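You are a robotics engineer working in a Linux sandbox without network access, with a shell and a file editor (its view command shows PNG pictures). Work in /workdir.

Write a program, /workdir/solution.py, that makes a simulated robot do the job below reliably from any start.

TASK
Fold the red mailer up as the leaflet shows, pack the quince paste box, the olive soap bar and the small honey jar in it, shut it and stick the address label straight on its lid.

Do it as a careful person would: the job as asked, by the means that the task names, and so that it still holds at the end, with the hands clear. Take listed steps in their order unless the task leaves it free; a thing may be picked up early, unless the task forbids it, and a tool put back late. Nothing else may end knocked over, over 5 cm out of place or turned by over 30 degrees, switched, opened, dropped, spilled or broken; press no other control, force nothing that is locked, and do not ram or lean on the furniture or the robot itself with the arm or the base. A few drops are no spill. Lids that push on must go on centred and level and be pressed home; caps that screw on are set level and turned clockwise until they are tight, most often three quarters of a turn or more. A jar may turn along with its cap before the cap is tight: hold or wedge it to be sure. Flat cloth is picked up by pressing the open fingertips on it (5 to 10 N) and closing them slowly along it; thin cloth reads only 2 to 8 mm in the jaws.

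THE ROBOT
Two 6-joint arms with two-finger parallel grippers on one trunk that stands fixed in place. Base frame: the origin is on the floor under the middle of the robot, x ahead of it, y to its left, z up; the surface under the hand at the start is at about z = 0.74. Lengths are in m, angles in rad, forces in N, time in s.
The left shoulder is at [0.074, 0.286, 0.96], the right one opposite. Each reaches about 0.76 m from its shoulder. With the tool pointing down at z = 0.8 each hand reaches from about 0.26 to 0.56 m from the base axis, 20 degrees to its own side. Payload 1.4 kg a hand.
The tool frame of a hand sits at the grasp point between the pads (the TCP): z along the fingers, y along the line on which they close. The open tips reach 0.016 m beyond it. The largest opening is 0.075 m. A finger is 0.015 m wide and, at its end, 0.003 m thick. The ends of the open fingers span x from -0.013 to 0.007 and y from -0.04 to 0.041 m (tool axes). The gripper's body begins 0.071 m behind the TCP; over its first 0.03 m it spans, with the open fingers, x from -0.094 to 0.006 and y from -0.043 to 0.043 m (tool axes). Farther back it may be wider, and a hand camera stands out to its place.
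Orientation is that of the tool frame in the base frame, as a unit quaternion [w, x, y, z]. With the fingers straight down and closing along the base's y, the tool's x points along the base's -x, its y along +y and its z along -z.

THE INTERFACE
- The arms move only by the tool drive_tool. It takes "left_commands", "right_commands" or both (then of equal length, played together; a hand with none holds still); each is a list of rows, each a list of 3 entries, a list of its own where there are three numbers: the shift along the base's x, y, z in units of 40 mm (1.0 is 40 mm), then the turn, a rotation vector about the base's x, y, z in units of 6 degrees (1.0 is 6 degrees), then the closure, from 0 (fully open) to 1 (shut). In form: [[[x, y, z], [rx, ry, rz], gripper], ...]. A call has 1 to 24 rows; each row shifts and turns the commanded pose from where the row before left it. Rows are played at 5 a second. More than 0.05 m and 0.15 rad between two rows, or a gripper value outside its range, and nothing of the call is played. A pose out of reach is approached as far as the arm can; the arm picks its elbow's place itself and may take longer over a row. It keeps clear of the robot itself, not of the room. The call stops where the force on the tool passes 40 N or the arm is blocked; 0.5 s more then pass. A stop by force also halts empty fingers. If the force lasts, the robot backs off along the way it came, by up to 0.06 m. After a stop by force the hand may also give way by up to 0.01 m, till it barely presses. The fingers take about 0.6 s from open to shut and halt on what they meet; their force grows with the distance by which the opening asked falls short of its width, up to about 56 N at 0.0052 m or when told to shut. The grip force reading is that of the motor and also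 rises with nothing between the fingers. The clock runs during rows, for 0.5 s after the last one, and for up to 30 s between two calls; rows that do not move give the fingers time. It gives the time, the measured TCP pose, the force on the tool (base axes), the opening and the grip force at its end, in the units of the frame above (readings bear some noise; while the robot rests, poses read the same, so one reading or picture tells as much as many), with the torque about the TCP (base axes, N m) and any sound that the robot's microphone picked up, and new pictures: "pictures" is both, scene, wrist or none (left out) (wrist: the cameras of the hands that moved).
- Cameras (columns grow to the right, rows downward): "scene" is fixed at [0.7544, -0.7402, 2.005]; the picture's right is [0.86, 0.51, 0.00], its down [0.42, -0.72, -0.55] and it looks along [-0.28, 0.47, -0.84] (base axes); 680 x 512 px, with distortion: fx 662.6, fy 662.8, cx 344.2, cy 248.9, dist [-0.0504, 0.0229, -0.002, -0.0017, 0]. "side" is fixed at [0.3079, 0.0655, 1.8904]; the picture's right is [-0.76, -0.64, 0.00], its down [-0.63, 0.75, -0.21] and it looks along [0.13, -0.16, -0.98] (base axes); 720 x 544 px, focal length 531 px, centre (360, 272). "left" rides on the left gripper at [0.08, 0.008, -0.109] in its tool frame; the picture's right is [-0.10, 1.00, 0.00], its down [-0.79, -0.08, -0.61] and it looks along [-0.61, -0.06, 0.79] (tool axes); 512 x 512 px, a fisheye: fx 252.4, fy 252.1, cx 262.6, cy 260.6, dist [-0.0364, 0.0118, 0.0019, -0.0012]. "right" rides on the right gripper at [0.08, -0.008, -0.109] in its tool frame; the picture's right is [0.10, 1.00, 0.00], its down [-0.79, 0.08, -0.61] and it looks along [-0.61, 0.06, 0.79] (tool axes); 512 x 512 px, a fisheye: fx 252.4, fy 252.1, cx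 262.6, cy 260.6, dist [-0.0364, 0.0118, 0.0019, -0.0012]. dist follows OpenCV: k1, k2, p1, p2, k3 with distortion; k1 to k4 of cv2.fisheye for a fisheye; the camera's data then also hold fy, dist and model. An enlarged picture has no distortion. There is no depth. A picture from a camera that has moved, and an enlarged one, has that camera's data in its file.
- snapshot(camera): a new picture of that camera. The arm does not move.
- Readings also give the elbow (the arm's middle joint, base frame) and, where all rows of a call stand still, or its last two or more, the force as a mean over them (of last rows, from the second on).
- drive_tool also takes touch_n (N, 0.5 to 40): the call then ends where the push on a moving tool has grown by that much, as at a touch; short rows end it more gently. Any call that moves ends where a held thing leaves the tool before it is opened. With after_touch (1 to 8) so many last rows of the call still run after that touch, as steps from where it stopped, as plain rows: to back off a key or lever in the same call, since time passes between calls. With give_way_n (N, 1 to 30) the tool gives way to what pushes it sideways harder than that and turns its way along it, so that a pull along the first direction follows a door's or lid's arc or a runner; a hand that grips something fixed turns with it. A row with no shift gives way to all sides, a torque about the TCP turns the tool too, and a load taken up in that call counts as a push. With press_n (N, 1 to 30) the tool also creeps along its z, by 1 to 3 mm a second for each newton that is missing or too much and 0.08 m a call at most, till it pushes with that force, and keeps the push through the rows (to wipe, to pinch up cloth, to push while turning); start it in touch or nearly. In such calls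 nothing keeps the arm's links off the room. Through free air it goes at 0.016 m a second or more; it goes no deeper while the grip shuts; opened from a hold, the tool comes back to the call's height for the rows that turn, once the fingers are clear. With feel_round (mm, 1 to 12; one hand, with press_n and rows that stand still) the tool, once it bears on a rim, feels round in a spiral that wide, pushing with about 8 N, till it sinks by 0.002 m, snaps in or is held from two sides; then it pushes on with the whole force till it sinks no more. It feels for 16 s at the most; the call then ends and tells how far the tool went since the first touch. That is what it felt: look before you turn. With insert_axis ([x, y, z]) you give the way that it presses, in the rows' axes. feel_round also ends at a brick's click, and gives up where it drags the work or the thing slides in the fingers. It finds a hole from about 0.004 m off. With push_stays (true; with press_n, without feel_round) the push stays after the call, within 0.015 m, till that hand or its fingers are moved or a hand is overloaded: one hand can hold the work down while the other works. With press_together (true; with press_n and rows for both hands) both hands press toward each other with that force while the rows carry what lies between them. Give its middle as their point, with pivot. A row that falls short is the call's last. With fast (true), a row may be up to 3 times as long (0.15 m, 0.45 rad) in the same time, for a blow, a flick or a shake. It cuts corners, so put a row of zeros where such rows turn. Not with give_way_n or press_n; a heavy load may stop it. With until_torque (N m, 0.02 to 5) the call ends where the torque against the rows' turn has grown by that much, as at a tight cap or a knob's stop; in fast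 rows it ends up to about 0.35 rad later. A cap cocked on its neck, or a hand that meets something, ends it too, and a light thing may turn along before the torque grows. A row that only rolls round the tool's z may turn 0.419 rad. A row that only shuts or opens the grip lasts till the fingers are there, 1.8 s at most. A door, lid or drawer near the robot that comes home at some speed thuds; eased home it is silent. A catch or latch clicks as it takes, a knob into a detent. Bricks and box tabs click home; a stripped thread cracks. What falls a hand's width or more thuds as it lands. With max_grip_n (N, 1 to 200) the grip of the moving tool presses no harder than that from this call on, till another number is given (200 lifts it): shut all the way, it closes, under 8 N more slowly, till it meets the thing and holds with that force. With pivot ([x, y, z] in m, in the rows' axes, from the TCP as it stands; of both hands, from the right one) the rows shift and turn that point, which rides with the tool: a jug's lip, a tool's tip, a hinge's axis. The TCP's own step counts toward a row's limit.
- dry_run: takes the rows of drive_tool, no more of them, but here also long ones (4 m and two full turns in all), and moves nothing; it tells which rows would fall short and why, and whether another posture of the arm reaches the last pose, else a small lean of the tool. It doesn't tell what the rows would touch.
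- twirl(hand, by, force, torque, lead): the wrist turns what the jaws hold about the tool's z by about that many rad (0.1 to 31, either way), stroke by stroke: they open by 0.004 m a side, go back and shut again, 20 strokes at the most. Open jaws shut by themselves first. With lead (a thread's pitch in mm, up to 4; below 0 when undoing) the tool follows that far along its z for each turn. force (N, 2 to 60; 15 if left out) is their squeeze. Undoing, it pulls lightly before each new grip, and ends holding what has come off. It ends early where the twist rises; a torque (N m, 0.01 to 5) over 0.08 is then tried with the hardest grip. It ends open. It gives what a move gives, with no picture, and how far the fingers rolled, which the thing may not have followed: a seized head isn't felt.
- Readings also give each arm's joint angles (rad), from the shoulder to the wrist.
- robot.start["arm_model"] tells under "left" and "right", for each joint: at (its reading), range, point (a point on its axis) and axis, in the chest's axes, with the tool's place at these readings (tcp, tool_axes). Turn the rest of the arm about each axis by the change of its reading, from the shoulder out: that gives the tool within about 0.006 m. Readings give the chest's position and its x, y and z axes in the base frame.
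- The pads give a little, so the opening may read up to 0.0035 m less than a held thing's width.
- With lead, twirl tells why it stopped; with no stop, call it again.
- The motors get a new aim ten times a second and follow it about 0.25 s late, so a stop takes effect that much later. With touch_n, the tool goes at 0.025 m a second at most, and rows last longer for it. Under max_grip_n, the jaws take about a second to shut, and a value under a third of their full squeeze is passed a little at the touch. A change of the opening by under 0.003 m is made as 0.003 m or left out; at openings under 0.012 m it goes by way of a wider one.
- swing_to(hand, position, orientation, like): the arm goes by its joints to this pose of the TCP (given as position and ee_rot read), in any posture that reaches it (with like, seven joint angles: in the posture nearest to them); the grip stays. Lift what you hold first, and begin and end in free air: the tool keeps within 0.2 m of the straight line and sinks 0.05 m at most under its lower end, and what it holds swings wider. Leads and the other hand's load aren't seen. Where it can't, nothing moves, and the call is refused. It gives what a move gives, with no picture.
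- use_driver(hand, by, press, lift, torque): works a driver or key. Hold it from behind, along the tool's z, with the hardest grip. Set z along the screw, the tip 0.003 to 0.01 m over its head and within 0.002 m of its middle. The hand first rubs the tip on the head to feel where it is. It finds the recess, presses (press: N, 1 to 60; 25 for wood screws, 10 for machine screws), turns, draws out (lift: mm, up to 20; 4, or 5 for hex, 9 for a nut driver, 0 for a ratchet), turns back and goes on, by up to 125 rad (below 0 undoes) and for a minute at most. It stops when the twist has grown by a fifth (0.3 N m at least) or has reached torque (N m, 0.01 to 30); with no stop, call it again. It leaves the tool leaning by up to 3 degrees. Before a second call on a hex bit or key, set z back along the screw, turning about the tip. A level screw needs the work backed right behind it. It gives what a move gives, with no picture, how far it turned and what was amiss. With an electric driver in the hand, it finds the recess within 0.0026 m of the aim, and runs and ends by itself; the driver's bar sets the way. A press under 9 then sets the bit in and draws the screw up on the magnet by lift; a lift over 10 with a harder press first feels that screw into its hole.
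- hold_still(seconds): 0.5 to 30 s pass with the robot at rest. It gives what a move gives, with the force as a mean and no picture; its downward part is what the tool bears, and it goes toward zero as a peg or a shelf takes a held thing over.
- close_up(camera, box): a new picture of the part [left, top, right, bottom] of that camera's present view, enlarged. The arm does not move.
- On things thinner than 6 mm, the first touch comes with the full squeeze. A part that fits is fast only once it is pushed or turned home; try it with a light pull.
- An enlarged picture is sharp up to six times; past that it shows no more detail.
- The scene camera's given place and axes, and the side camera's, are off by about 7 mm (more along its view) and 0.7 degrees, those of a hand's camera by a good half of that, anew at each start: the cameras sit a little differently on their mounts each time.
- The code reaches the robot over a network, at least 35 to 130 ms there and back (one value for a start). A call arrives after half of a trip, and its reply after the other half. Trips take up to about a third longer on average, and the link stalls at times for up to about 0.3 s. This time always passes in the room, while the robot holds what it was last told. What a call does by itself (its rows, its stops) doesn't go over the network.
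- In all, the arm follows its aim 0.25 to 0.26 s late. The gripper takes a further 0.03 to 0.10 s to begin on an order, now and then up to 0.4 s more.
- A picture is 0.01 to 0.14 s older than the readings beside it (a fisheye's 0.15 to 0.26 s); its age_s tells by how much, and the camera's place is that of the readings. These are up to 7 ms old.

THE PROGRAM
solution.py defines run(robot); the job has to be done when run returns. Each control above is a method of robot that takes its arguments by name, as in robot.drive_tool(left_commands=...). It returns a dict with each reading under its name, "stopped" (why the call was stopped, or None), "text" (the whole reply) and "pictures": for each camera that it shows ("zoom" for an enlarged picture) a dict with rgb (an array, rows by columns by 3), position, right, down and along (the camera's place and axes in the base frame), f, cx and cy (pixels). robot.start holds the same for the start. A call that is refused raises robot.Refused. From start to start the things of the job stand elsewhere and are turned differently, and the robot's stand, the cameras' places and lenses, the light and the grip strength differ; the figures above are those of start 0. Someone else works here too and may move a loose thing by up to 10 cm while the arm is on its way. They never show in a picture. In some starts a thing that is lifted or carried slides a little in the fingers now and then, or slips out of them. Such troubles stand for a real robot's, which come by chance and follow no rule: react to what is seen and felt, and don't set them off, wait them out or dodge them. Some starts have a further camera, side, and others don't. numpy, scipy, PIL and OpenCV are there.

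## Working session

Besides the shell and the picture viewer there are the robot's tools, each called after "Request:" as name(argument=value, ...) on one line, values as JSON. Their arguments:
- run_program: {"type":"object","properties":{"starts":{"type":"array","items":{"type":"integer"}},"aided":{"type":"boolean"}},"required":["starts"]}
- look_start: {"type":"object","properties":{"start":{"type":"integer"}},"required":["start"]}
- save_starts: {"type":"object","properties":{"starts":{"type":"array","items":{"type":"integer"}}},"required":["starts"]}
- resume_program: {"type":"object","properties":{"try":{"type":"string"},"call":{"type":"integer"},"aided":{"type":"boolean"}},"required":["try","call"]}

Start 0 reads:
time_s: 0.0
left_position: [0.269, 0.0513, 0.9548]
left_ee_rot: [0.006, 0.007, 1.0, 0.001]
left_ft_force: [0.1, 0.4, -0.4]
left_torque: [0.03, -0.03, -0.05]
left_gripper_width: 0.075
left_grasp_force: 0.1
left_joint angles: [0.784, 0.314, 0.0, 1.56, 1.26, 1.581, 0.77]
left_elbow: [0.132, 0.2279, 1.2111]
right_position: [0.2763, -0.1875, 1.009]
right_ee_rot: [-0.003, -0.004, 1.0, 0.006]
right_ft_force: [-0.2, -0.4, 0.6]
right_torque: [-0.01, -0.03, 0.0]
right_gripper_width: 0.075
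right_grasp_force: 0.0
right_joint angles: [0.401, 0.047, 0.0, 1.662, 1.431, 1.559, 0.394]
right_elbow: [0.0899, -0.287, 1.224]
chest position: [-0.0001, -0.0001, 0.96]
chest axes: [[1.0, 0.0, 0.0], [0.0, 1.0, 0.0], [0.0, 0.0, 1.0]]
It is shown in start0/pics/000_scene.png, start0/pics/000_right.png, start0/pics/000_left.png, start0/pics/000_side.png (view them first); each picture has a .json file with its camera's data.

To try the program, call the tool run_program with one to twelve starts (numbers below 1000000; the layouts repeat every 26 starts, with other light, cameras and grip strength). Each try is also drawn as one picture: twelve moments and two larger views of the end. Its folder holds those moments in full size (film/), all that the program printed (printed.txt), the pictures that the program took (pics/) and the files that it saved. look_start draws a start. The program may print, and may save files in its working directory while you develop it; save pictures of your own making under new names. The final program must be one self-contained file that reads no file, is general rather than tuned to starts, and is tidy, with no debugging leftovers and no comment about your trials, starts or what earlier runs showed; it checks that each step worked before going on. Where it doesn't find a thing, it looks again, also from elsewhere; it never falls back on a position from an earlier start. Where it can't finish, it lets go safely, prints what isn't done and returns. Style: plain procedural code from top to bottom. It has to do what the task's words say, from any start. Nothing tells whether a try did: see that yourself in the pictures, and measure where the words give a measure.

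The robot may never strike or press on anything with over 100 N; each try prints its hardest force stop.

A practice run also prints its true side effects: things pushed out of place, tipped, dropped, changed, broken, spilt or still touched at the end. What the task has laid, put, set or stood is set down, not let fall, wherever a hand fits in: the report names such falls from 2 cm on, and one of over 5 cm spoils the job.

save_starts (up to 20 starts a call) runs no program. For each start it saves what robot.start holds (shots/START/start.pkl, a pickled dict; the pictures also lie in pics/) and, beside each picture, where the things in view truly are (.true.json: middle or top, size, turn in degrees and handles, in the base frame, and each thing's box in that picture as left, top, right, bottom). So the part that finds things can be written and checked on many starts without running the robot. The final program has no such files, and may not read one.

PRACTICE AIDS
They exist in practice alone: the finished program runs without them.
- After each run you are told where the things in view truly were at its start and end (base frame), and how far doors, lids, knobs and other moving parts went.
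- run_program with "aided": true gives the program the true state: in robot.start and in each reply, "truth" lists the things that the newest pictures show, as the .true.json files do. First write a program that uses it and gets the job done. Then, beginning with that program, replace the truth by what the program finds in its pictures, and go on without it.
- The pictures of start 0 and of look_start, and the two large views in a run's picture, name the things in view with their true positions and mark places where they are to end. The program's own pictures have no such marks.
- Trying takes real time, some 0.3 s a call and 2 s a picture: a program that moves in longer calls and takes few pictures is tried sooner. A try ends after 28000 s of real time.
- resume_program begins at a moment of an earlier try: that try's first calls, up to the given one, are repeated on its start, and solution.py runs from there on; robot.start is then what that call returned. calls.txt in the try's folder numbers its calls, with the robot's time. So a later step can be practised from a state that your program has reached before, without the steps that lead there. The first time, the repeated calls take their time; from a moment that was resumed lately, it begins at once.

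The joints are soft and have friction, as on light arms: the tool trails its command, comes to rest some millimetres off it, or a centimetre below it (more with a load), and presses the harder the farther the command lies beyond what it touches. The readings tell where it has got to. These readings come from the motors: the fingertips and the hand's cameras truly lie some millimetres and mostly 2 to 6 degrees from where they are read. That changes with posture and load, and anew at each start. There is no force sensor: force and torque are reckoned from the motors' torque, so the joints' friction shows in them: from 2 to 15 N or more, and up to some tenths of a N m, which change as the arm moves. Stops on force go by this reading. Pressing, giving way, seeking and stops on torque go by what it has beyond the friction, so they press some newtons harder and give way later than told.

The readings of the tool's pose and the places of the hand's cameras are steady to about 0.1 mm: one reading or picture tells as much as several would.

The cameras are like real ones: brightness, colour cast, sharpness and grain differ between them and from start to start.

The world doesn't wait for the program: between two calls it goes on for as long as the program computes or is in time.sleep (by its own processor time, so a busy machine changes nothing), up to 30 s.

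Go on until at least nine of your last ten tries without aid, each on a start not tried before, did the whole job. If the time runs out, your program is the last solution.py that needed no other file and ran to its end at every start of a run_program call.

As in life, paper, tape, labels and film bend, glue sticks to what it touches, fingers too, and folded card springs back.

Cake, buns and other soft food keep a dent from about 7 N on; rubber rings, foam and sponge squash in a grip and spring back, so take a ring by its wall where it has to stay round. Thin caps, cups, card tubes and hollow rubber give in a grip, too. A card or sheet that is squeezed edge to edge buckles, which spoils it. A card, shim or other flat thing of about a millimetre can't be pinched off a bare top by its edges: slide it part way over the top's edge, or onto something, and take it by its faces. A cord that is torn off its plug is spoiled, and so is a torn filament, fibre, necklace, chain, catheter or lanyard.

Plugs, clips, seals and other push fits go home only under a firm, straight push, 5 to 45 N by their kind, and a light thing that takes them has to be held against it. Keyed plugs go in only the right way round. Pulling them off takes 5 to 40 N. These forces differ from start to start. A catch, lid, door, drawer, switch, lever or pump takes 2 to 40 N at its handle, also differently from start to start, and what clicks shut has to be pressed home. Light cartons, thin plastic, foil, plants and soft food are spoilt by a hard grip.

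```bash
cd /workdir; ls -laR . | head -60; cat start0/pics/*.json; nproc; free -g; python3 -c "import sys, cv2, scipy, numpy; print(sys.version, cv2.__version__, scipy.__version__, numpy.__version__)"; pip list 2>/dev/null
```

```text
.:
total 16
drwxr-xr-x  4 agent agent 4096 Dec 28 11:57 .
drwxr-xr-x 22 root  root  4096 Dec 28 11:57 ..
drwxr-xr-x  2 agent agent 4096 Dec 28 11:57 pics
drwxr-xr-x  3 agent agent 4096 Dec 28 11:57 start0

./pics:
total 8
drwxr-xr-x 2 agent agent 4096 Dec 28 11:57 .
drwxr-xr-x 4 agent agent 4096 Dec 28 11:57 ..

./start0:
total 12
drwxr-xr-x 3 agent agent 4096 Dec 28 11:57 .
drwxr-xr-x 4 agent agent 4096 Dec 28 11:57 ..
drwxr-xr-x 2 agent agent 4096 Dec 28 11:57 pics

./start0/pics:
total 1920
drwxr-xr-x 2 agent agent   4096 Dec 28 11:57 .
drwxr-xr-x 3 agent agent   4096 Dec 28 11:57 ..
-rw-r--r-- 1 agent agent    274 Jan  1  1970 000_left.json
-rw-r--r-- 1 agent agent 402678 Jan  1  1970 000_left.png
-rw-r--r-- 1 agent agent    275 Jan  1  1970 000_right.json
-rw-r--r-- 1 agent agent 389614 Jan  1  1970 000_right.png
-rw-r--r-- 1 agent agent    274 Jan  1  1970 000_scene.json
-rw-r--r-- 1 agent agent 516036 Jan  1  1970 000_scene.png
-rw-r--r-- 1 agent agent    199 Jan  1  1970 000_side.json
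-rw-r--r-- 1 agent agent 622625 Jan  1  1970 000_side.png
{"position": [0.1878, 0.0594, 1.0633], "right": [0.1105, 0.9939, 0.0015], "down": [0.778, -0.0874, 0.6222], "along": [0.6184, -0.0676, -0.783], "f": 252.4, "cx": 262.6, "cy": 260.6, "fy": 252.1, "dist": [-0.0364, 0.0118, 0.0019, -0.0012], "model": "fisheye", "age_s": 0.167}{"position": [0.1973, -0.1976, 1.1189], "right": [-0.1037, 0.9945, 0.0109], "down": [0.7896, 0.0756, 0.6088], "along": [0.6048, 0.0718, -0.7931], "f": 252.4, "cx": 262.6, "cy": 260.6, "fy": 252.1, "dist": [-0.0364, 0.0118, 0.0019, -0.0012], "model": "fisheye", "age_s": 0.22}{"position": [0.7544, -0.7402, 2.005], "right": [0.8619, 0.5072, 0.0], "down": [0.4237, -0.72, -0.5496], "along": [-0.2787, 0.4737, -0.8354], "f": 662.6, "cx": 344.2, "cy": 248.9, "fy": 662.8, "dist": [-0.0504, 0.0229, -0.002, -0.0017, 0], "model": "radial", "age_s": 0.089}{"position": [0.3079, 0.0655, 1.8904], "right": [-0.7648, -0.6443, 0.0], "down": [-0.6301, 0.7479, -0.2089], "along": [0.1346, -0.1598, -0.9779], "f": 530.8, "cx": 360.0, "cy": 272.0, "age_s": 0.097}2
               total        used        free      shared  buff/cache   available
Mem:               3           0           3           0           0           3
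Swap:              0           0           0
3.13.15 (main, Aug  5 2026, 12:25:43) [GCC 15.3.0] 4.12.0 1.16.1 2.3.5
```

View /workdir/start0/pics/000_scene.png

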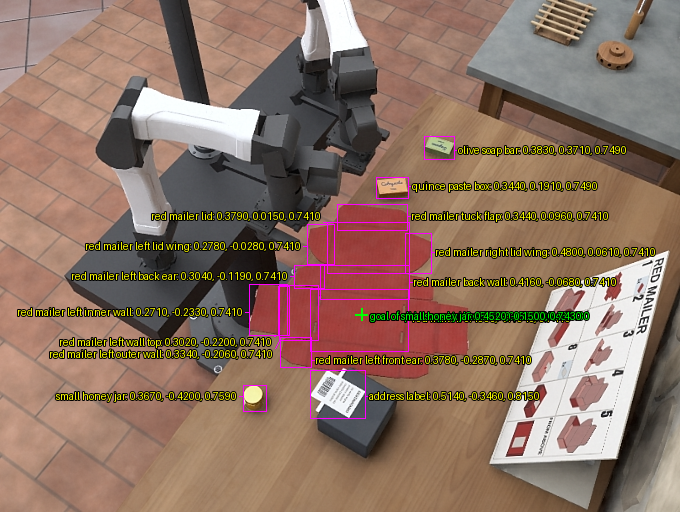

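View /workdir/start0/pics/000_right.png

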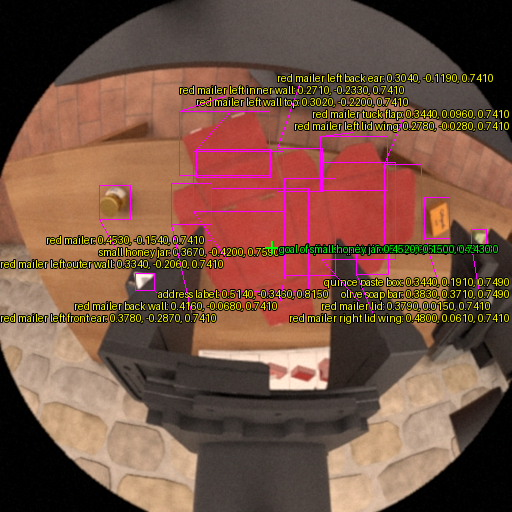

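View /workdir/start0/pics/000_left.png

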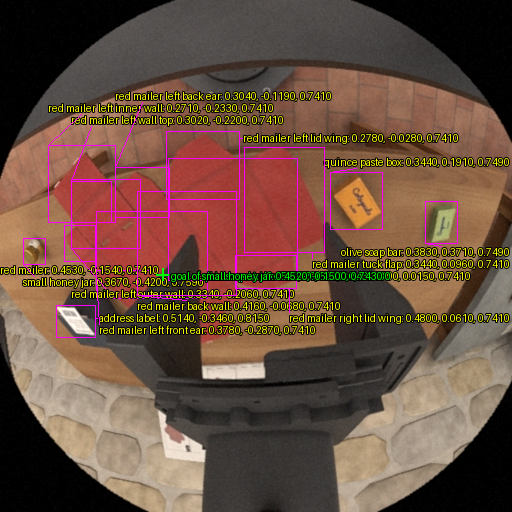

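View /workdir/start0/pics/000_side.png

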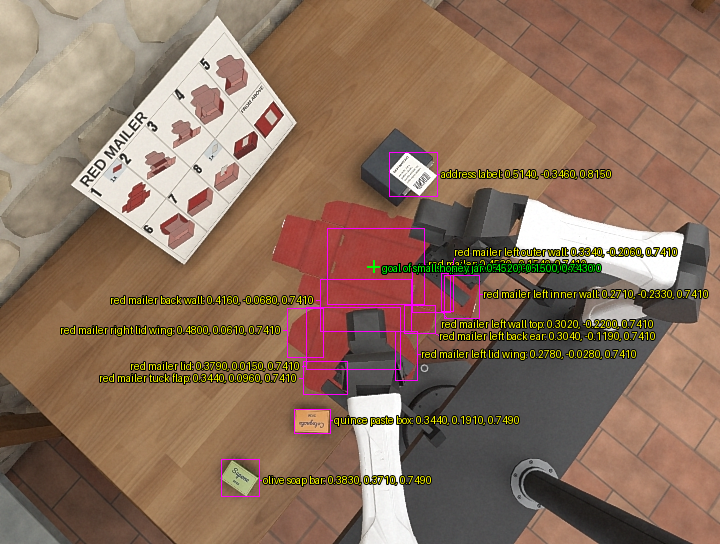

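Request:
save_starts(starts=[0,1,2,3,4,5,6,7,8,9,10,11,12,13,14,15,16,17,18,19])

```text
shots/0: start.pkl, pics/000_scene.true.json, pics/000_right.true.json, pics/000_left.true.json, pics/000_side.true.json
shots/1: start.pkl, pics/000_scene.true.json, pics/000_right.true.json, pics/000_left.true.json, pics/000_side.true.json
shots/2: start.pkl, pics/000_scene.true.json, pics/000_right.true.json, pics/000_left.true.json, pics/000_side.true.json
shots/3: start.pkl, pics/000_scene.true.json, pics/000_right.true.json, pics/000_left.true.json, pics/000_side.true.json
shots/4: start.pkl, pics/000_scene.true.json, pics/000_right.true.json, pics/000_left.true.json, pics/000_side.true.json
shots/5: start.pkl, pics/000_scene.true.json, pics/000_right.true.json, pics/000_left.true.json, pics/000_side.true.json
shots/6: start.pkl, pics/000_scene.true.json, pics/000_right.true.json, pics/000_left.true.json, pics/000_side.true.json
shots/7: start.pkl, pics/000_scene.true.json, pics/000_right.true.json, pics/000_left.true.json, pics/000_side.true.json
shots/8: start.pkl, pics/000_scene.true.json, pics/000_right.true.json, pics/000_left.true.json, pics/000_side.true.json
shots/9: start.pkl, pics/000_scene.true.json, pics/000_right.true.json, pics/000_left.true.json, pics/000_side.true.json
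shots/10: start.pkl, pics/000_scene.true.json, pics/000_right.true.json, pics/000_left.true.json, pics/000_side.true.json
shots/11: start.pkl, pics/000_scene.true.json, pics/000_right.true.json, pics/000_left.true.json, pics/000_side.true.json
shots/12: start.pkl, pics/000_scene.true.json, pics/000_right.true.json, pics/000_left.true.json, pics/000_side.true.json
shots/13: start.pkl, pics/000_scene.true.json, pics/000_right.true.json, pics/000_left.true.json, pics/000_side.true.json
shots/14: start.pkl, pics/000_scene.true.json, pics/000_right.true.json, pics/000_left.true.json, pics/000_side.true.json
shots/15: start.pkl, pics/000_scene.true.json, pics/000_right.true.json, pics/000_left.true.json, pics/000_side.true.json
shots/16: start.pkl, pics/000_scene.true.json, pics/000_right.true.json, pics/000_left.true.json, pics/000_side.true.json
shots/17: start.pkl, pics/000_scene.true.json, pics/000_right.true.json, pics/000_left.true.json, pics/000_side.true.json
shots/18: start.pkl, pics/000_scene.true.json, pics/000_right.true.json, pics/000_left.true.json, pics/000_side.true.json
shots/19: start.pkl, pics/000_scene.true.json, pics/000_right.true.json, pics/000_left.true.json, pics/000_side.true.json
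```

```bash
cd /workdir; cat > solution.py <<'EOF'
import numpy as np, pickle
from PIL import Image
def run(robot):
    print({k:v for k,v in robot.start.items() if k not in('pictures',)})
    print(dir(robot))
    for cam,box in [('side',[60,10,300,270]),('side',[90,150,210,270]),('side',[130,100,250,220]),('side',[180,40,300,160]),('scene',[480,240,680,512]),('scene',[300,360,410,470]),('side',[350,120,450,210]),('side',[260,190,480,410]),('scene',[240,190,480,400])]:
        r=robot.close_up(camera=cam,box=box)
        print({k:v for k,v in r.items() if k!='pictures'})
        print({k:(v.shape if k=='rgb' else v) for k,v in r['pictures']['zoom'].items()})
EOF
```

```text
(no output)
```

Request:
run_program(starts=[0], aided=true)

```text
start 0: the program ran to its end; ended at 1 s after 9 calls; force stops 0; side effects: none; picture: runs/002_start0/film.png
truly, at the start (base frame, m): red mailer middle [0.453, -0.154, 0.741], turned 24.0 degrees; quince paste box middle [0.344, 0.191, 0.749], turned 38.0 degrees; red mailer inside top [0.452, -0.15, 0.743], turned 24.0 degrees; olive soap bar middle [0.383, 0.371, 0.749], turned -172.0 degrees; small honey jar middle [0.367, -0.42, 0.759], turned -92.0 degrees; address label middle [0.514, -0.346, 0.815], turned -90.0 degrees; red mailer left lid wing middle [0.278, -0.028, 0.741], turned to 0.0 degrees (shut 90.0, open 0.0); red mailer tuck flap middle [0.344, 0.096, 0.741], turned to -0.0 degrees (shut 90.0, open 0.0); red mailer lid middle [0.379, 0.015, 0.741], turned to -0.0 degrees (shut 90.0, open 0.0); red mailer left wall top middle [0.302, -0.22, 0.741], turned to 0.0 degrees (shut 90.0, open 0.0); red mailer left inner wall middle [0.271, -0.233, 0.741], turned to -0.0 degrees (shut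 90.0, open 0.0); red mailer left back ear middle [0.304, -0.119, 0.741], turned to 0.0 degrees (shut 90.0, open 0.0); red mailer left outer wall middle [0.334, -0.206, 0.741], turned to -0.0 degrees (shut 90.0, open 0.0); red mailer back wall middle [0.416, -0.068, 0.741], turned to -0.0 degrees (shut 90.0, open 0.0); red mailer right lid wing middle [0.48, 0.061, 0.741], turned to 0.0 degrees (shut 90.0, open 0.0); red mailer left front ear middle [0.378, -0.287, 0.741], turned to -0.0 degrees (shut 90.0, open 0.0)
truly, at the end (base frame, m): red mailer middle [0.453, -0.154, 0.741], turned 24.0 degrees; quince paste box middle [0.344, 0.191, 0.749], turned 38.0 degrees; red mailer inside top [0.452, -0.15, 0.743], turned 24.0 degrees; olive soap bar middle [0.383, 0.371, 0.749], turned -172.0 degrees; small honey jar middle [0.367, -0.42, 0.759], turned -92.0 degrees; address label middle [0.514, -0.346, 0.815], turned -90.0 degrees; red mailer left lid wing middle [0.278, -0.028, 0.741], turned to 0.0 degrees (shut 90.0, open 0.0); red mailer tuck flap middle [0.344, 0.096, 0.741], turned to -0.0 degrees (shut 90.0, open 0.0); red mailer lid middle [0.379, 0.015, 0.741], turned to -0.0 degrees (shut 90.0, open 0.0); red mailer left wall top middle [0.302, -0.22, 0.741], turned to 0.0 degrees (shut 90.0, open 0.0); red mailer left inner wall middle [0.271, -0.233, 0.741], turned to -0.0 degrees (shut 90.0, open 0.0); red mailer left back ear middle [0.304, -0.119, 0.741], turned to 0.0 degrees (shut 90.0, open 0.0); red mailer left outer wall middle [0.334, -0.206, 0.741], turned to -0.0 degrees (shut 90.0, open 0.0); red mailer back wall middle [0.416, -0.068, 0.741], turned to -0.0 degrees (shut 90.0, open 0.0); red mailer right lid wing middle [0.48, 0.061,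 0.741], turned to 0.0 degrees (shut 90.0, open 0.0); red mailer left front ear middle [0.378, -0.287, 0.741], turned to -0.0 degrees (shut 90.0, open 0.0)
truly, parts that move: red mailer left lid wing turns from 90 (shut) to 0 (open) degrees: 0 at the start, 0 to 0 on the way, 0 at the end; red mailer tuck flap turns from 90 (shut) to 0 (open) degrees: -0 at the start, -0 to -0 on the way, -0 at the end; red mailer lid turns from 90 (shut) to 0 (open) degrees: -0 at the start, -0 to -0 on the way, -0 at the end; red mailer left wall top turns from 90 (shut) to 0 (open) degrees: 0 at the start, 0 to 0 on the way, 0 at the end; red mailer left inner wall turns from 90 (shut) to 0 (open) degrees: -0 at the start, -0 to -0 on the way, -0 at the end; red mailer left back ear turns from 90 (shut) to 0 (open) degrees: 0 at the start, 0 to 0 on the way, 0 at the end; red mailer left outer wall turns from 90 (shut) to 0 (open) degrees: -0 at the start, -0 to -0 on the way, -0 at the end; red mailer back wall turns from 90 (shut) to 0 (open) degrees: -0 at the start, -0 to -0 on the way, -0 at the end
p_z': [0.74, 0.778]}, {'name': 'address label', 'centre': [0.514, -0.346, 0.815], 'size': [0.06, 0.085, 0.0], 'yaw': -90.0, 'tilt': 0, 'foot_top_z': [0.814, 0.816]}, {'name': 'red mailer left lid wing', 'centre': [0.278, -0.028, 0.741], 'handles': [[0.252, -0.025, 0.741]], 'moves': 'turns', 'axis': [-0.4, 0.92, 0.0], 'pivot': [0.3, -0.021, 0.741], 'now': 0.0, 'shut_open': [90.0, 0.0]}, {'name': 'red mailer tuck flap', 'centre': [0.344, 0.096, 0.741], 'handles': [[0.336, 0.114, 0.741]], 'moves': 'turns', 'axis': [0.92, 0.4, 0.0], 'pivot': [0.355, 0.07, 0.741], 'now': -0.0, 'shut_open': [90.0, 0.0]}, {'name': 'red mailer lid', 'centre': [0.379, 0.015, 0.741], 'moves': 'turns', 'axis':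 [0.92, 0.4, 0.0], 'pivot': [0.403, -0.04, 0.741], 'now': -0.0, 'shut_open': [90.0, 0.0]}, {'name': 'red mailer left wall top', 'centre': [0.302, -0.22, 0.741], 'moves': 'turns', 'axis': [-0.4, 0.92, 0.0], 'pivot': [0.305, -0.218, 0.741], 'now': 0.0, 'shut_open': [90.0, 0.0]}, {'name': 'red mailer left inner wall', 'centre': [0.271, -0.233, 0.741], 'handles': [[0.25, -0.243, 0.741]], 'moves': 'turns', 'axis': [-0.4, 0.92, 0.0], 'pivot': [0.299, -0.221, 0.741], 'now': -0.0, 'shut_open': [90.0, 0.0]}, {'name': 'red mailer left back ear', 'centre': [0.304, -0.119, 0.741], 'handles': [[0.286, -0.131, 0.741]], 'moves': 'turns', 'axis': [-0.4, 0.92, 0.0], 'pivot': [0.329, -0.106, 0.741], 'now': 0.0, 'shut_open': [90.0, 0.0]}, {'name': 'red mailer left outer wall', 'centre': [0.334, -0.206, 0.741], 'moves': 'turns', 'axis': [-0.4, 0.92, 0.0], 'pivot': [0.363, -0.193, 0.741], 'now': -0.0, 'shut_open': [90.0, 0.0]}, {'name': 'red mailer back wall', 'centre': [0.416, -0.068, 0.741], 'moves': 'turns', 'axis': [0.92, 0.4, 0.0], 'pivot': [0.429, -0.097, 0.741], 'now': -0.0, 'shut_open': [90.0, 0.0]}, {'name': 'red mailer right lid wing', 'centre': [0.48, 0.061, 0.741], 'handles': [[0.496, 0.081, 0.741]], 'moves': 'turns', 'axis': [0.4, -0.92, 0.0], 'pivot': [0.46, 0.049, 0.741], 'now': 0.0, 'shut_open': [90.0, 0.0]}, {'name': 'red mailer left front ear', 'centre': [0.378, -0.287, 0.741], 'handles': [[0.356, -0.292, 0.741]], 'moves': 'turns', 'axis': [-0.4, 0.92, 0.0], 'pivot': [0.404, -0.278, 0.741], 'now': -0.0, 'shut_open': [90.0, 0.0]}]}
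{'position': array([ 0.7544, -0.7402,  2.005 ]), 'right': array([0.8619, 0.5072, 0.    ]), 'down': array([ 0.4237, -0.72  , -0.5496]), 'along': array([-0.2787,  0.4737, -0.8354]), 'f': 1610.8, 'cx': 300.8, 'cy': 143.4, 'age_s': 0.1, 'rgb': (513, 680, 3)}
```

```bash
cd /workdir; ls -R runs | head -60; head -c 9000 runs/002_start0/printed.txt; cat runs/002_start0/calls.txt
```

```text
runs:
002_start0

runs/002_start0:
calls.txt
film
film.png
pics
printed.txt
solution.py

runs/002_start0/film:
00_0s.png
01_0s.png
02_0s.png
03_0s.png
04_0s.png
05_0s.png
06_1s.png
07_1s.png
08_1s.png
09_1s.png
10_1s.png
11_1s.png

runs/002_start0/pics:
000_left.json
000_left.png
000_right.json
000_right.png
000_scene.json
000_scene.png
000_side.json
000_side.png
001_zoom.json
001_zoom.png
002_zoom.json
002_zoom.png
003_zoom.json
003_zoom.png
004_zoom.json
004_zoom.png
005_zoom.json
005_zoom.png
006_zoom.json
006_zoom.png
007_zoom.json
007_zoom.png
008_zoom.json
008_zoom.png
009_zoom.json
009_zoom.png
{'stopped': None, 'text': 'time_s: 0.0\nleft_position: [0.269, 0.0513, 0.9548]\nleft_ee_rot: [0.006, 0.007, 1.0, 0.001]\nleft_ft_force: [0.1, 0.4, -0.4]\nleft_torque: [0.03, -0.03, -0.05]\nleft_gripper_width: 0.075\nleft_grasp_force: 0.1\nleft_joint angles: [0.784, 0.314, 0.0, 1.56, 1.26, 1.581, 0.77]\nleft_elbow: [0.132, 0.2279, 1.2111]\nright_position: [0.2763, -0.1875, 1.009]\nright_ee_rot: [-0.003, -0.004, 1.0, 0.006]\nright_ft_force: [-0.2, -0.4, 0.6]\nright_torque: [-0.01, -0.03, 0.0]\nright_gripper_width: 0.075\nright_grasp_force: 0.0\nright_joint angles: [0.401, 0.047, 0.0, 1.662, 1.431, 1.559, 0.394]\nright_elbow: [0.0899, -0.287, 1.224]\nchest position: [-0.0001, -0.0001, 0.96]\nchest axes: [[1.0, 0.0, 0.0], [0.0, 1.0, 0.0], [0.0, 0.0, 1.0]]', 'time_s': 0.0, 'left_position': [0.269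, 0.0513, 0.9548], 'left_ee_rot': [0.006, 0.007, 1.0, 0.001], 'left_ft_force': [0.1, 0.4, -0.4], 'left_torque': [0.03, -0.03, -0.05], 'left_gripper_width': 0.075, 'left_grasp_force': 0.1, 'left_joint angles': [0.784, 0.314, 0.0, 1.56, 1.26, 1.581, 0.77], 'left_elbow': [0.132, 0.2279, 1.2111], 'right_position': [0.2763, -0.1875, 1.009], 'right_ee_rot': [-0.003, -0.004, 1.0, 0.006], 'right_ft_force': [-0.2, -0.4, 0.6], 'right_torque': [-0.01, -0.03, 0.0], 'right_gripper_width': 0.075, 'right_grasp_force': 0.0, 'right_joint angles': [0.401, 0.047, 0.0, 1.662, 1.431, 1.559, 0.394], 'right_elbow': [0.0899, -0.287, 1.224], 'chest position': [-0.0001, -0.0001, 0.96], 'chest axes': [[1.0, 0.0, 0.0], [0.0, 1.0, 0.0], [0.0, 0.0, 1.0]], 'truth': [{'name': 'red mailer', 'centre': [0.453, -0.154, 0.741], 'size': [0.196, 0.123, 0.003], 'yaw': 24.0, 'tilt': 0, 'foot_top_z': [0.74, 0.743]}, {'name': 'quince paste box', 'centre': [0.344, 0.191, 0.749], 'size': [0.07, 0.045, 0.018], 'yaw': 38.0, 'tilt': 0, 'foot_top_z': [0.74, 0.758]}, {'name': 'red mailer inside', 'top': [0.452, -0.15, 0.743], 'size': [0.152, 0.096], 'yaw': 24.0}, {'name': 'olive soap bar', 'centre': [0.383, 0.371, 0.749], 'size': [0.065, 0.042, 0.018], 'yaw': -172.0, 'tilt': 0, 'foot_top_z': [0.74, 0.758]}, {'name': 'small honey jar', 'centre': [0.367, -0.42, 0.759], 'size': [0.044, 0.044, 0.038], 'yaw': -92.0, 'tilt': 0, 'foot_top_z': [0.74, 0.778]}, {'name': 'address label', 'centre': [0.514, -0.346, 0.815], 'size': [0.06, 0.085, 0.0], 'yaw': -90.0, 'tilt': 0, 'foot_top_z': [0.814, 0.816]}, {'name': 'red mailer left lid wing', 'centre': [0.278, -0.028, 0.741], 'handles': [[0.252, -0.025, 0.741]], 'moves': 'turns', 'axis': [-0.4, 0.92, 0.0], 'pivot': [0.3, -0.021, 0.741], 'now': 0.0, 'shut_open': [90.0, 0.0]}, {'name':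 'red mailer tuck flap', 'centre': [0.344, 0.096, 0.741], 'handles': [[0.336, 0.114, 0.741]], 'moves': 'turns', 'axis': [0.92, 0.4, 0.0], 'pivot': [0.355, 0.07, 0.741], 'now': -0.0, 'shut_open': [90.0, 0.0]}, {'name': 'red mailer lid', 'centre': [0.379, 0.015, 0.741], 'moves': 'turns', 'axis': [0.92, 0.4, 0.0], 'pivot': [0.403, -0.04, 0.741], 'now': -0.0, 'shut_open': [90.0, 0.0]}, {'name': 'red mailer left wall top', 'centre': [0.302, -0.22, 0.741], 'moves': 'turns', 'axis': [-0.4, 0.92, 0.0], 'pivot': [0.305, -0.218, 0.741], 'now': 0.0, 'shut_open': [90.0, 0.0]}, {'name': 'red mailer left inner wall', 'centre': [0.271, -0.233, 0.741], 'handles': [[0.25, -0.243, 0.741]], 'moves': 'turns', 'axis': [-0.4, 0.92, 0.0], 'pivot': [0.299, -0.221, 0.741], 'now': -0.0, 'shut_open': [90.0, 0.0]}, {'name': 'red mailer left back ear', 'centre': [0.304, -0.119, 0.741], 'handles': [[0.286, -0.131, 0.741]], 'moves': 'turns', 'axis': [-0.4, 0.92, 0.0], 'pivot': [0.329, -0.106, 0.741], 'now': 0.0, 'shut_open': [90.0, 0.0]}, {'name': 'red mailer left outer wall', 'centre': [0.334, -0.206, 0.741], 'moves': 'turns', 'axis': [-0.4, 0.92, 0.0], 'pivot': [0.363, -0.193, 0.741], 'now': -0.0, 'shut_open': [90.0, 0.0]}, {'name': 'red mailer back wall', 'centre': [0.416, -0.068, 0.741], 'moves': 'turns', 'axis': [0.92, 0.4, 0.0], 'pivot': [0.429, -0.097, 0.741], 'now': -0.0, 'shut_open': [90.0, 0.0]}, {'name': 'red mailer right lid wing', 'centre': [0.48, 0.061, 0.741], 'handles': [[0.496, 0.081, 0.741]], 'moves': 'turns', 'axis': [0.4, -0.92, 0.0], 'pivot': [0.46, 0.049, 0.741], 'now': 0.0, 'shut_open': [90.0, 0.0]}, {'name': 'red mailer left front ear', 'centre': [0.378, -0.287, 0.741], 'handles': [[0.356, -0.292, 0.741]], 'moves': 'turns', 'axis': [-0.4, 0.92, 0.0], 'pivot': [0.404, -0.278, 0.741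], 'now': -0.0, 'shut_open': [90.0, 0.0]}], 'arm_model': {'left': {'at': [0.78313, 0.31364, 0.0, 1.55945, 1.26048, 1.58127, 0.76986], 'range': [[-2.58309, 3.01942], [-1.53589, 2.05949], [0.0, 0.0], [0.03491, 3.05433], [-1.53589, 1.53589], [0.03491, 3.10669], [-2.05949, 2.05949]], 'point': [[0.06, 0.3, -0.0409], [0.0742, 0.2859, 0.0], [0.0742, 0.2859, 0.0], [0.1319, 0.2284, 0.2511], [0.3103, 0.0508, 0.2354], [0.3387, 0.0225, 0.1618], [0.3112, 0.0505, 0.1261]], 'axis': [[0.0, 0.0, -1.0], [0.7055, 0.7087, 0.0], [0.0, 0.0, 0.0], [0.7055, 0.7087, 0.0], [0.7055, 0.7087, 0.0], [0.7087, -0.7055, 0.0079], [-0.0129, -0.0018, 0.9999]], 'slides': [False, False, False, False, False, False, False], 'tcp': [0.2689, 0.0513, -0.0054], 'tool_axes': [[-0.9998, 0.0132, -0.0129], [0.0132, 0.9999, 0.002], [0.0129, 0.0018, -0.9999]]}, 'right': {'at': [0.40108, 0.048, 0.0, 1.66208, 1.43169, 1.55788, 0.39479], 'range': [[-2.58309, 3.01942], [-1.53589, 2.05949], [0.0, 0.0], [0.03491, 3.05433], [-1.53589, 1.53589], [0.03491, 3.10669], [-2.05949, 2.05949]], 'point': [[0.06, -0.3, -0.0409], [0.0784, -0.2922, 0.0], [0.0784, -0.2922, 0.0], [0.09, -0.2872, 0.2637], [0.3211, -0.1893, 0.2891], [0.3575, -0.1739, 0.2151], [0.3209, -0.1889, 0.1798]], 'axis': [[0.0, 0.0, 1.0], [-0.3904, 0.9206, 0.0], [0.0, 0.0, 0.0], [-0.3904, 0.9206, 0.0], [-0.3904, 0.9206, 0.0], [-0.9206, -0.3904, 0.0], [-0.0051, 0.0119, -0.9999]], 'slides': [False, False, False, False, False, False, False], 'tcp': [0.2762, -0.1876, 0.0491], 'tool_axes': [[-1.0, -0.0064, 0.005], [-0.0063, 0.9999, 0.012], [-0.0051, 0.0119, -0.9999]]}}}
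['Refused', '__class__', '__delattr__', '__dict__', '__dir__', '__doc__', '__eq__', '__firstlineno__', '__format__', '__ge__', '__getattr__', '__getattribute__', '__getstate__', '__gt__', '__hash__', '__init__', '__init_subclass__', '__le__', '__lt__', '__module__', '__ne__', '__new__', '__reduce__', '__reduce_ex__', '__repr__', '__setattr__', '__sizeof__', '__static_attributes__', '__str__', '__subclasshook__', '__weakref__', '_answer', '_n', 'start']
{'stopped': None, 'text': '2.09 times; it has an f, cx and cy of its own', '2.09 times; it has an f, cx and cy of its own': '', 'truth': [{'name': 'red mailer', 'centre': [0.453, -0.154, 0.741], 'size': [0.196, 0.123, 0.003], 'yaw': 24.0, 'tilt': 0, 'foot_top_z': [0.74, 0.743]}, {'name': 'quince paste box', 'centre': [0.344, 0.191, 0.749], 'size': [0.07, 0.045, 0.018], 'yaw': 38.0, 'tilt': 0, 'foot_top_z': [0.74, 0.758]}, {'name': 'red mailer inside', 'top': [0.452, -0.15, 0.743], 'size': [0.152, 0.096], 'yaw': 24.0}, {'name': 'olive soap bar', 'centre': [0.383, 0.371, 0.749], 'size': [0.065, 0.042, 0.018], 'yaw': -172.0, 'tilt': 0, 'foot_top_z': [0.74, 0.758]}, {'name': 'small honey jar', 'centre': [0.367, -0.42, 0.759], 'size': [0.044, 0.044, 0.038], 'yaw': -92.0, 'tilt': 0, 'foot_top_z': [0.74, 0.778]}, {'name': 'address label', 'centre': [0.514, -0.346, 0.815], 'size': [0.06, 0.085, 0.0], 'yaw': -90.0, 'tilt': 0, 'foot_top_z': [0.814, 0.816]}, {'name': 'red mailer left lid wing', 'centre': [0.278, -0.028, 0.741], 'handles': [[0.252, -0.025, 0.741]], 'moves': 'turns', 'axis': [-0.4, 0.92, 0.0], 'pivot': [0.3, -0.021, 0.741], 'now': 0.0, 'shut_open': [90.0, 0.0]}, {'name': 'red mailer tuck flap', 'centre': [0.344, 0.096, 0.741], 'handles': [[0.336, 0.114, 0.741]], 'moves': 'turns', 'axis': [0.92, 0.4, 0.0], 'pivot': [0.355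, 0.07, 0.741], 'now': -0.0, 'shut_open': [90.0, 0.0]}, {'name': 'red mailer lid', 'centre': [0.379, 0.015, 0.741], 'moves': 'turns', 'axis': [0.92, 0.4, 0.0], 'pivot': [0.403, -0.04, 0.741], 'now': -0.0, 'shut_open': [90.0, 0.0]}, {'name': 'red mailer left wall top', 'centre': [0.302, -0.22, 0.741], 'moves': 'turns', 'axis': [-0.4, 0.92, 0.0], 'pivot': [0.305, -0.218, 0.741], 'now': 0.0, 'shut_open': [90.0, 0.0]}, {'name': 'red mailer left inner wall', 'centre': [0.271, -0.233, 0.741], 'handles': [[0.25, -0.243, 0.741]], 'moves': 'turns', 'axis': [-0.4, 0.92, 0.0], 'pivot': [0.299, -0.221, 0.741], 'now': -0.0, 'shut_open': [90.0, 0.0]}, {'name': 'red mailer left back ear', 'centre': [0.304, -0.119, 0.741], 'handles': [[0.286, -0.131, 0.741]], 'moves': 'turns', 'axis': [-0.4, 0.92, 0.0], 'pivot': [0.329, -0.106, 0.741], 'now': 0.0, 'shut_open': [90.0, 0.0]}, {'name': 'red mailer left outer wall', 'centre': [0.334, -0.206, 0.741], 'moves': 'turns', 'axis': [-0.4, 0.92, 0.0], 'pivot': [0.363, -0.193, 0.741], 'now': -0.0, 'shut_open': [90.0, 0.0]}, {'name': 'red mailer back wall', 'centre': [0.416, -0.068, 0.741], 'moves': 'turns', 'axis': [0.92, 0.4, 0.0], 'pivot': [0.429, -0.097,1 0.1 s close_up
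2 0.2 s close_up
3 0.3 s close_up
4 0.4 s close_up
5 0.5 s close_up
6 0.6 s close_up
7 0.7 s close_up
8 0.8 s close_up
9 0.9 s close_up
```

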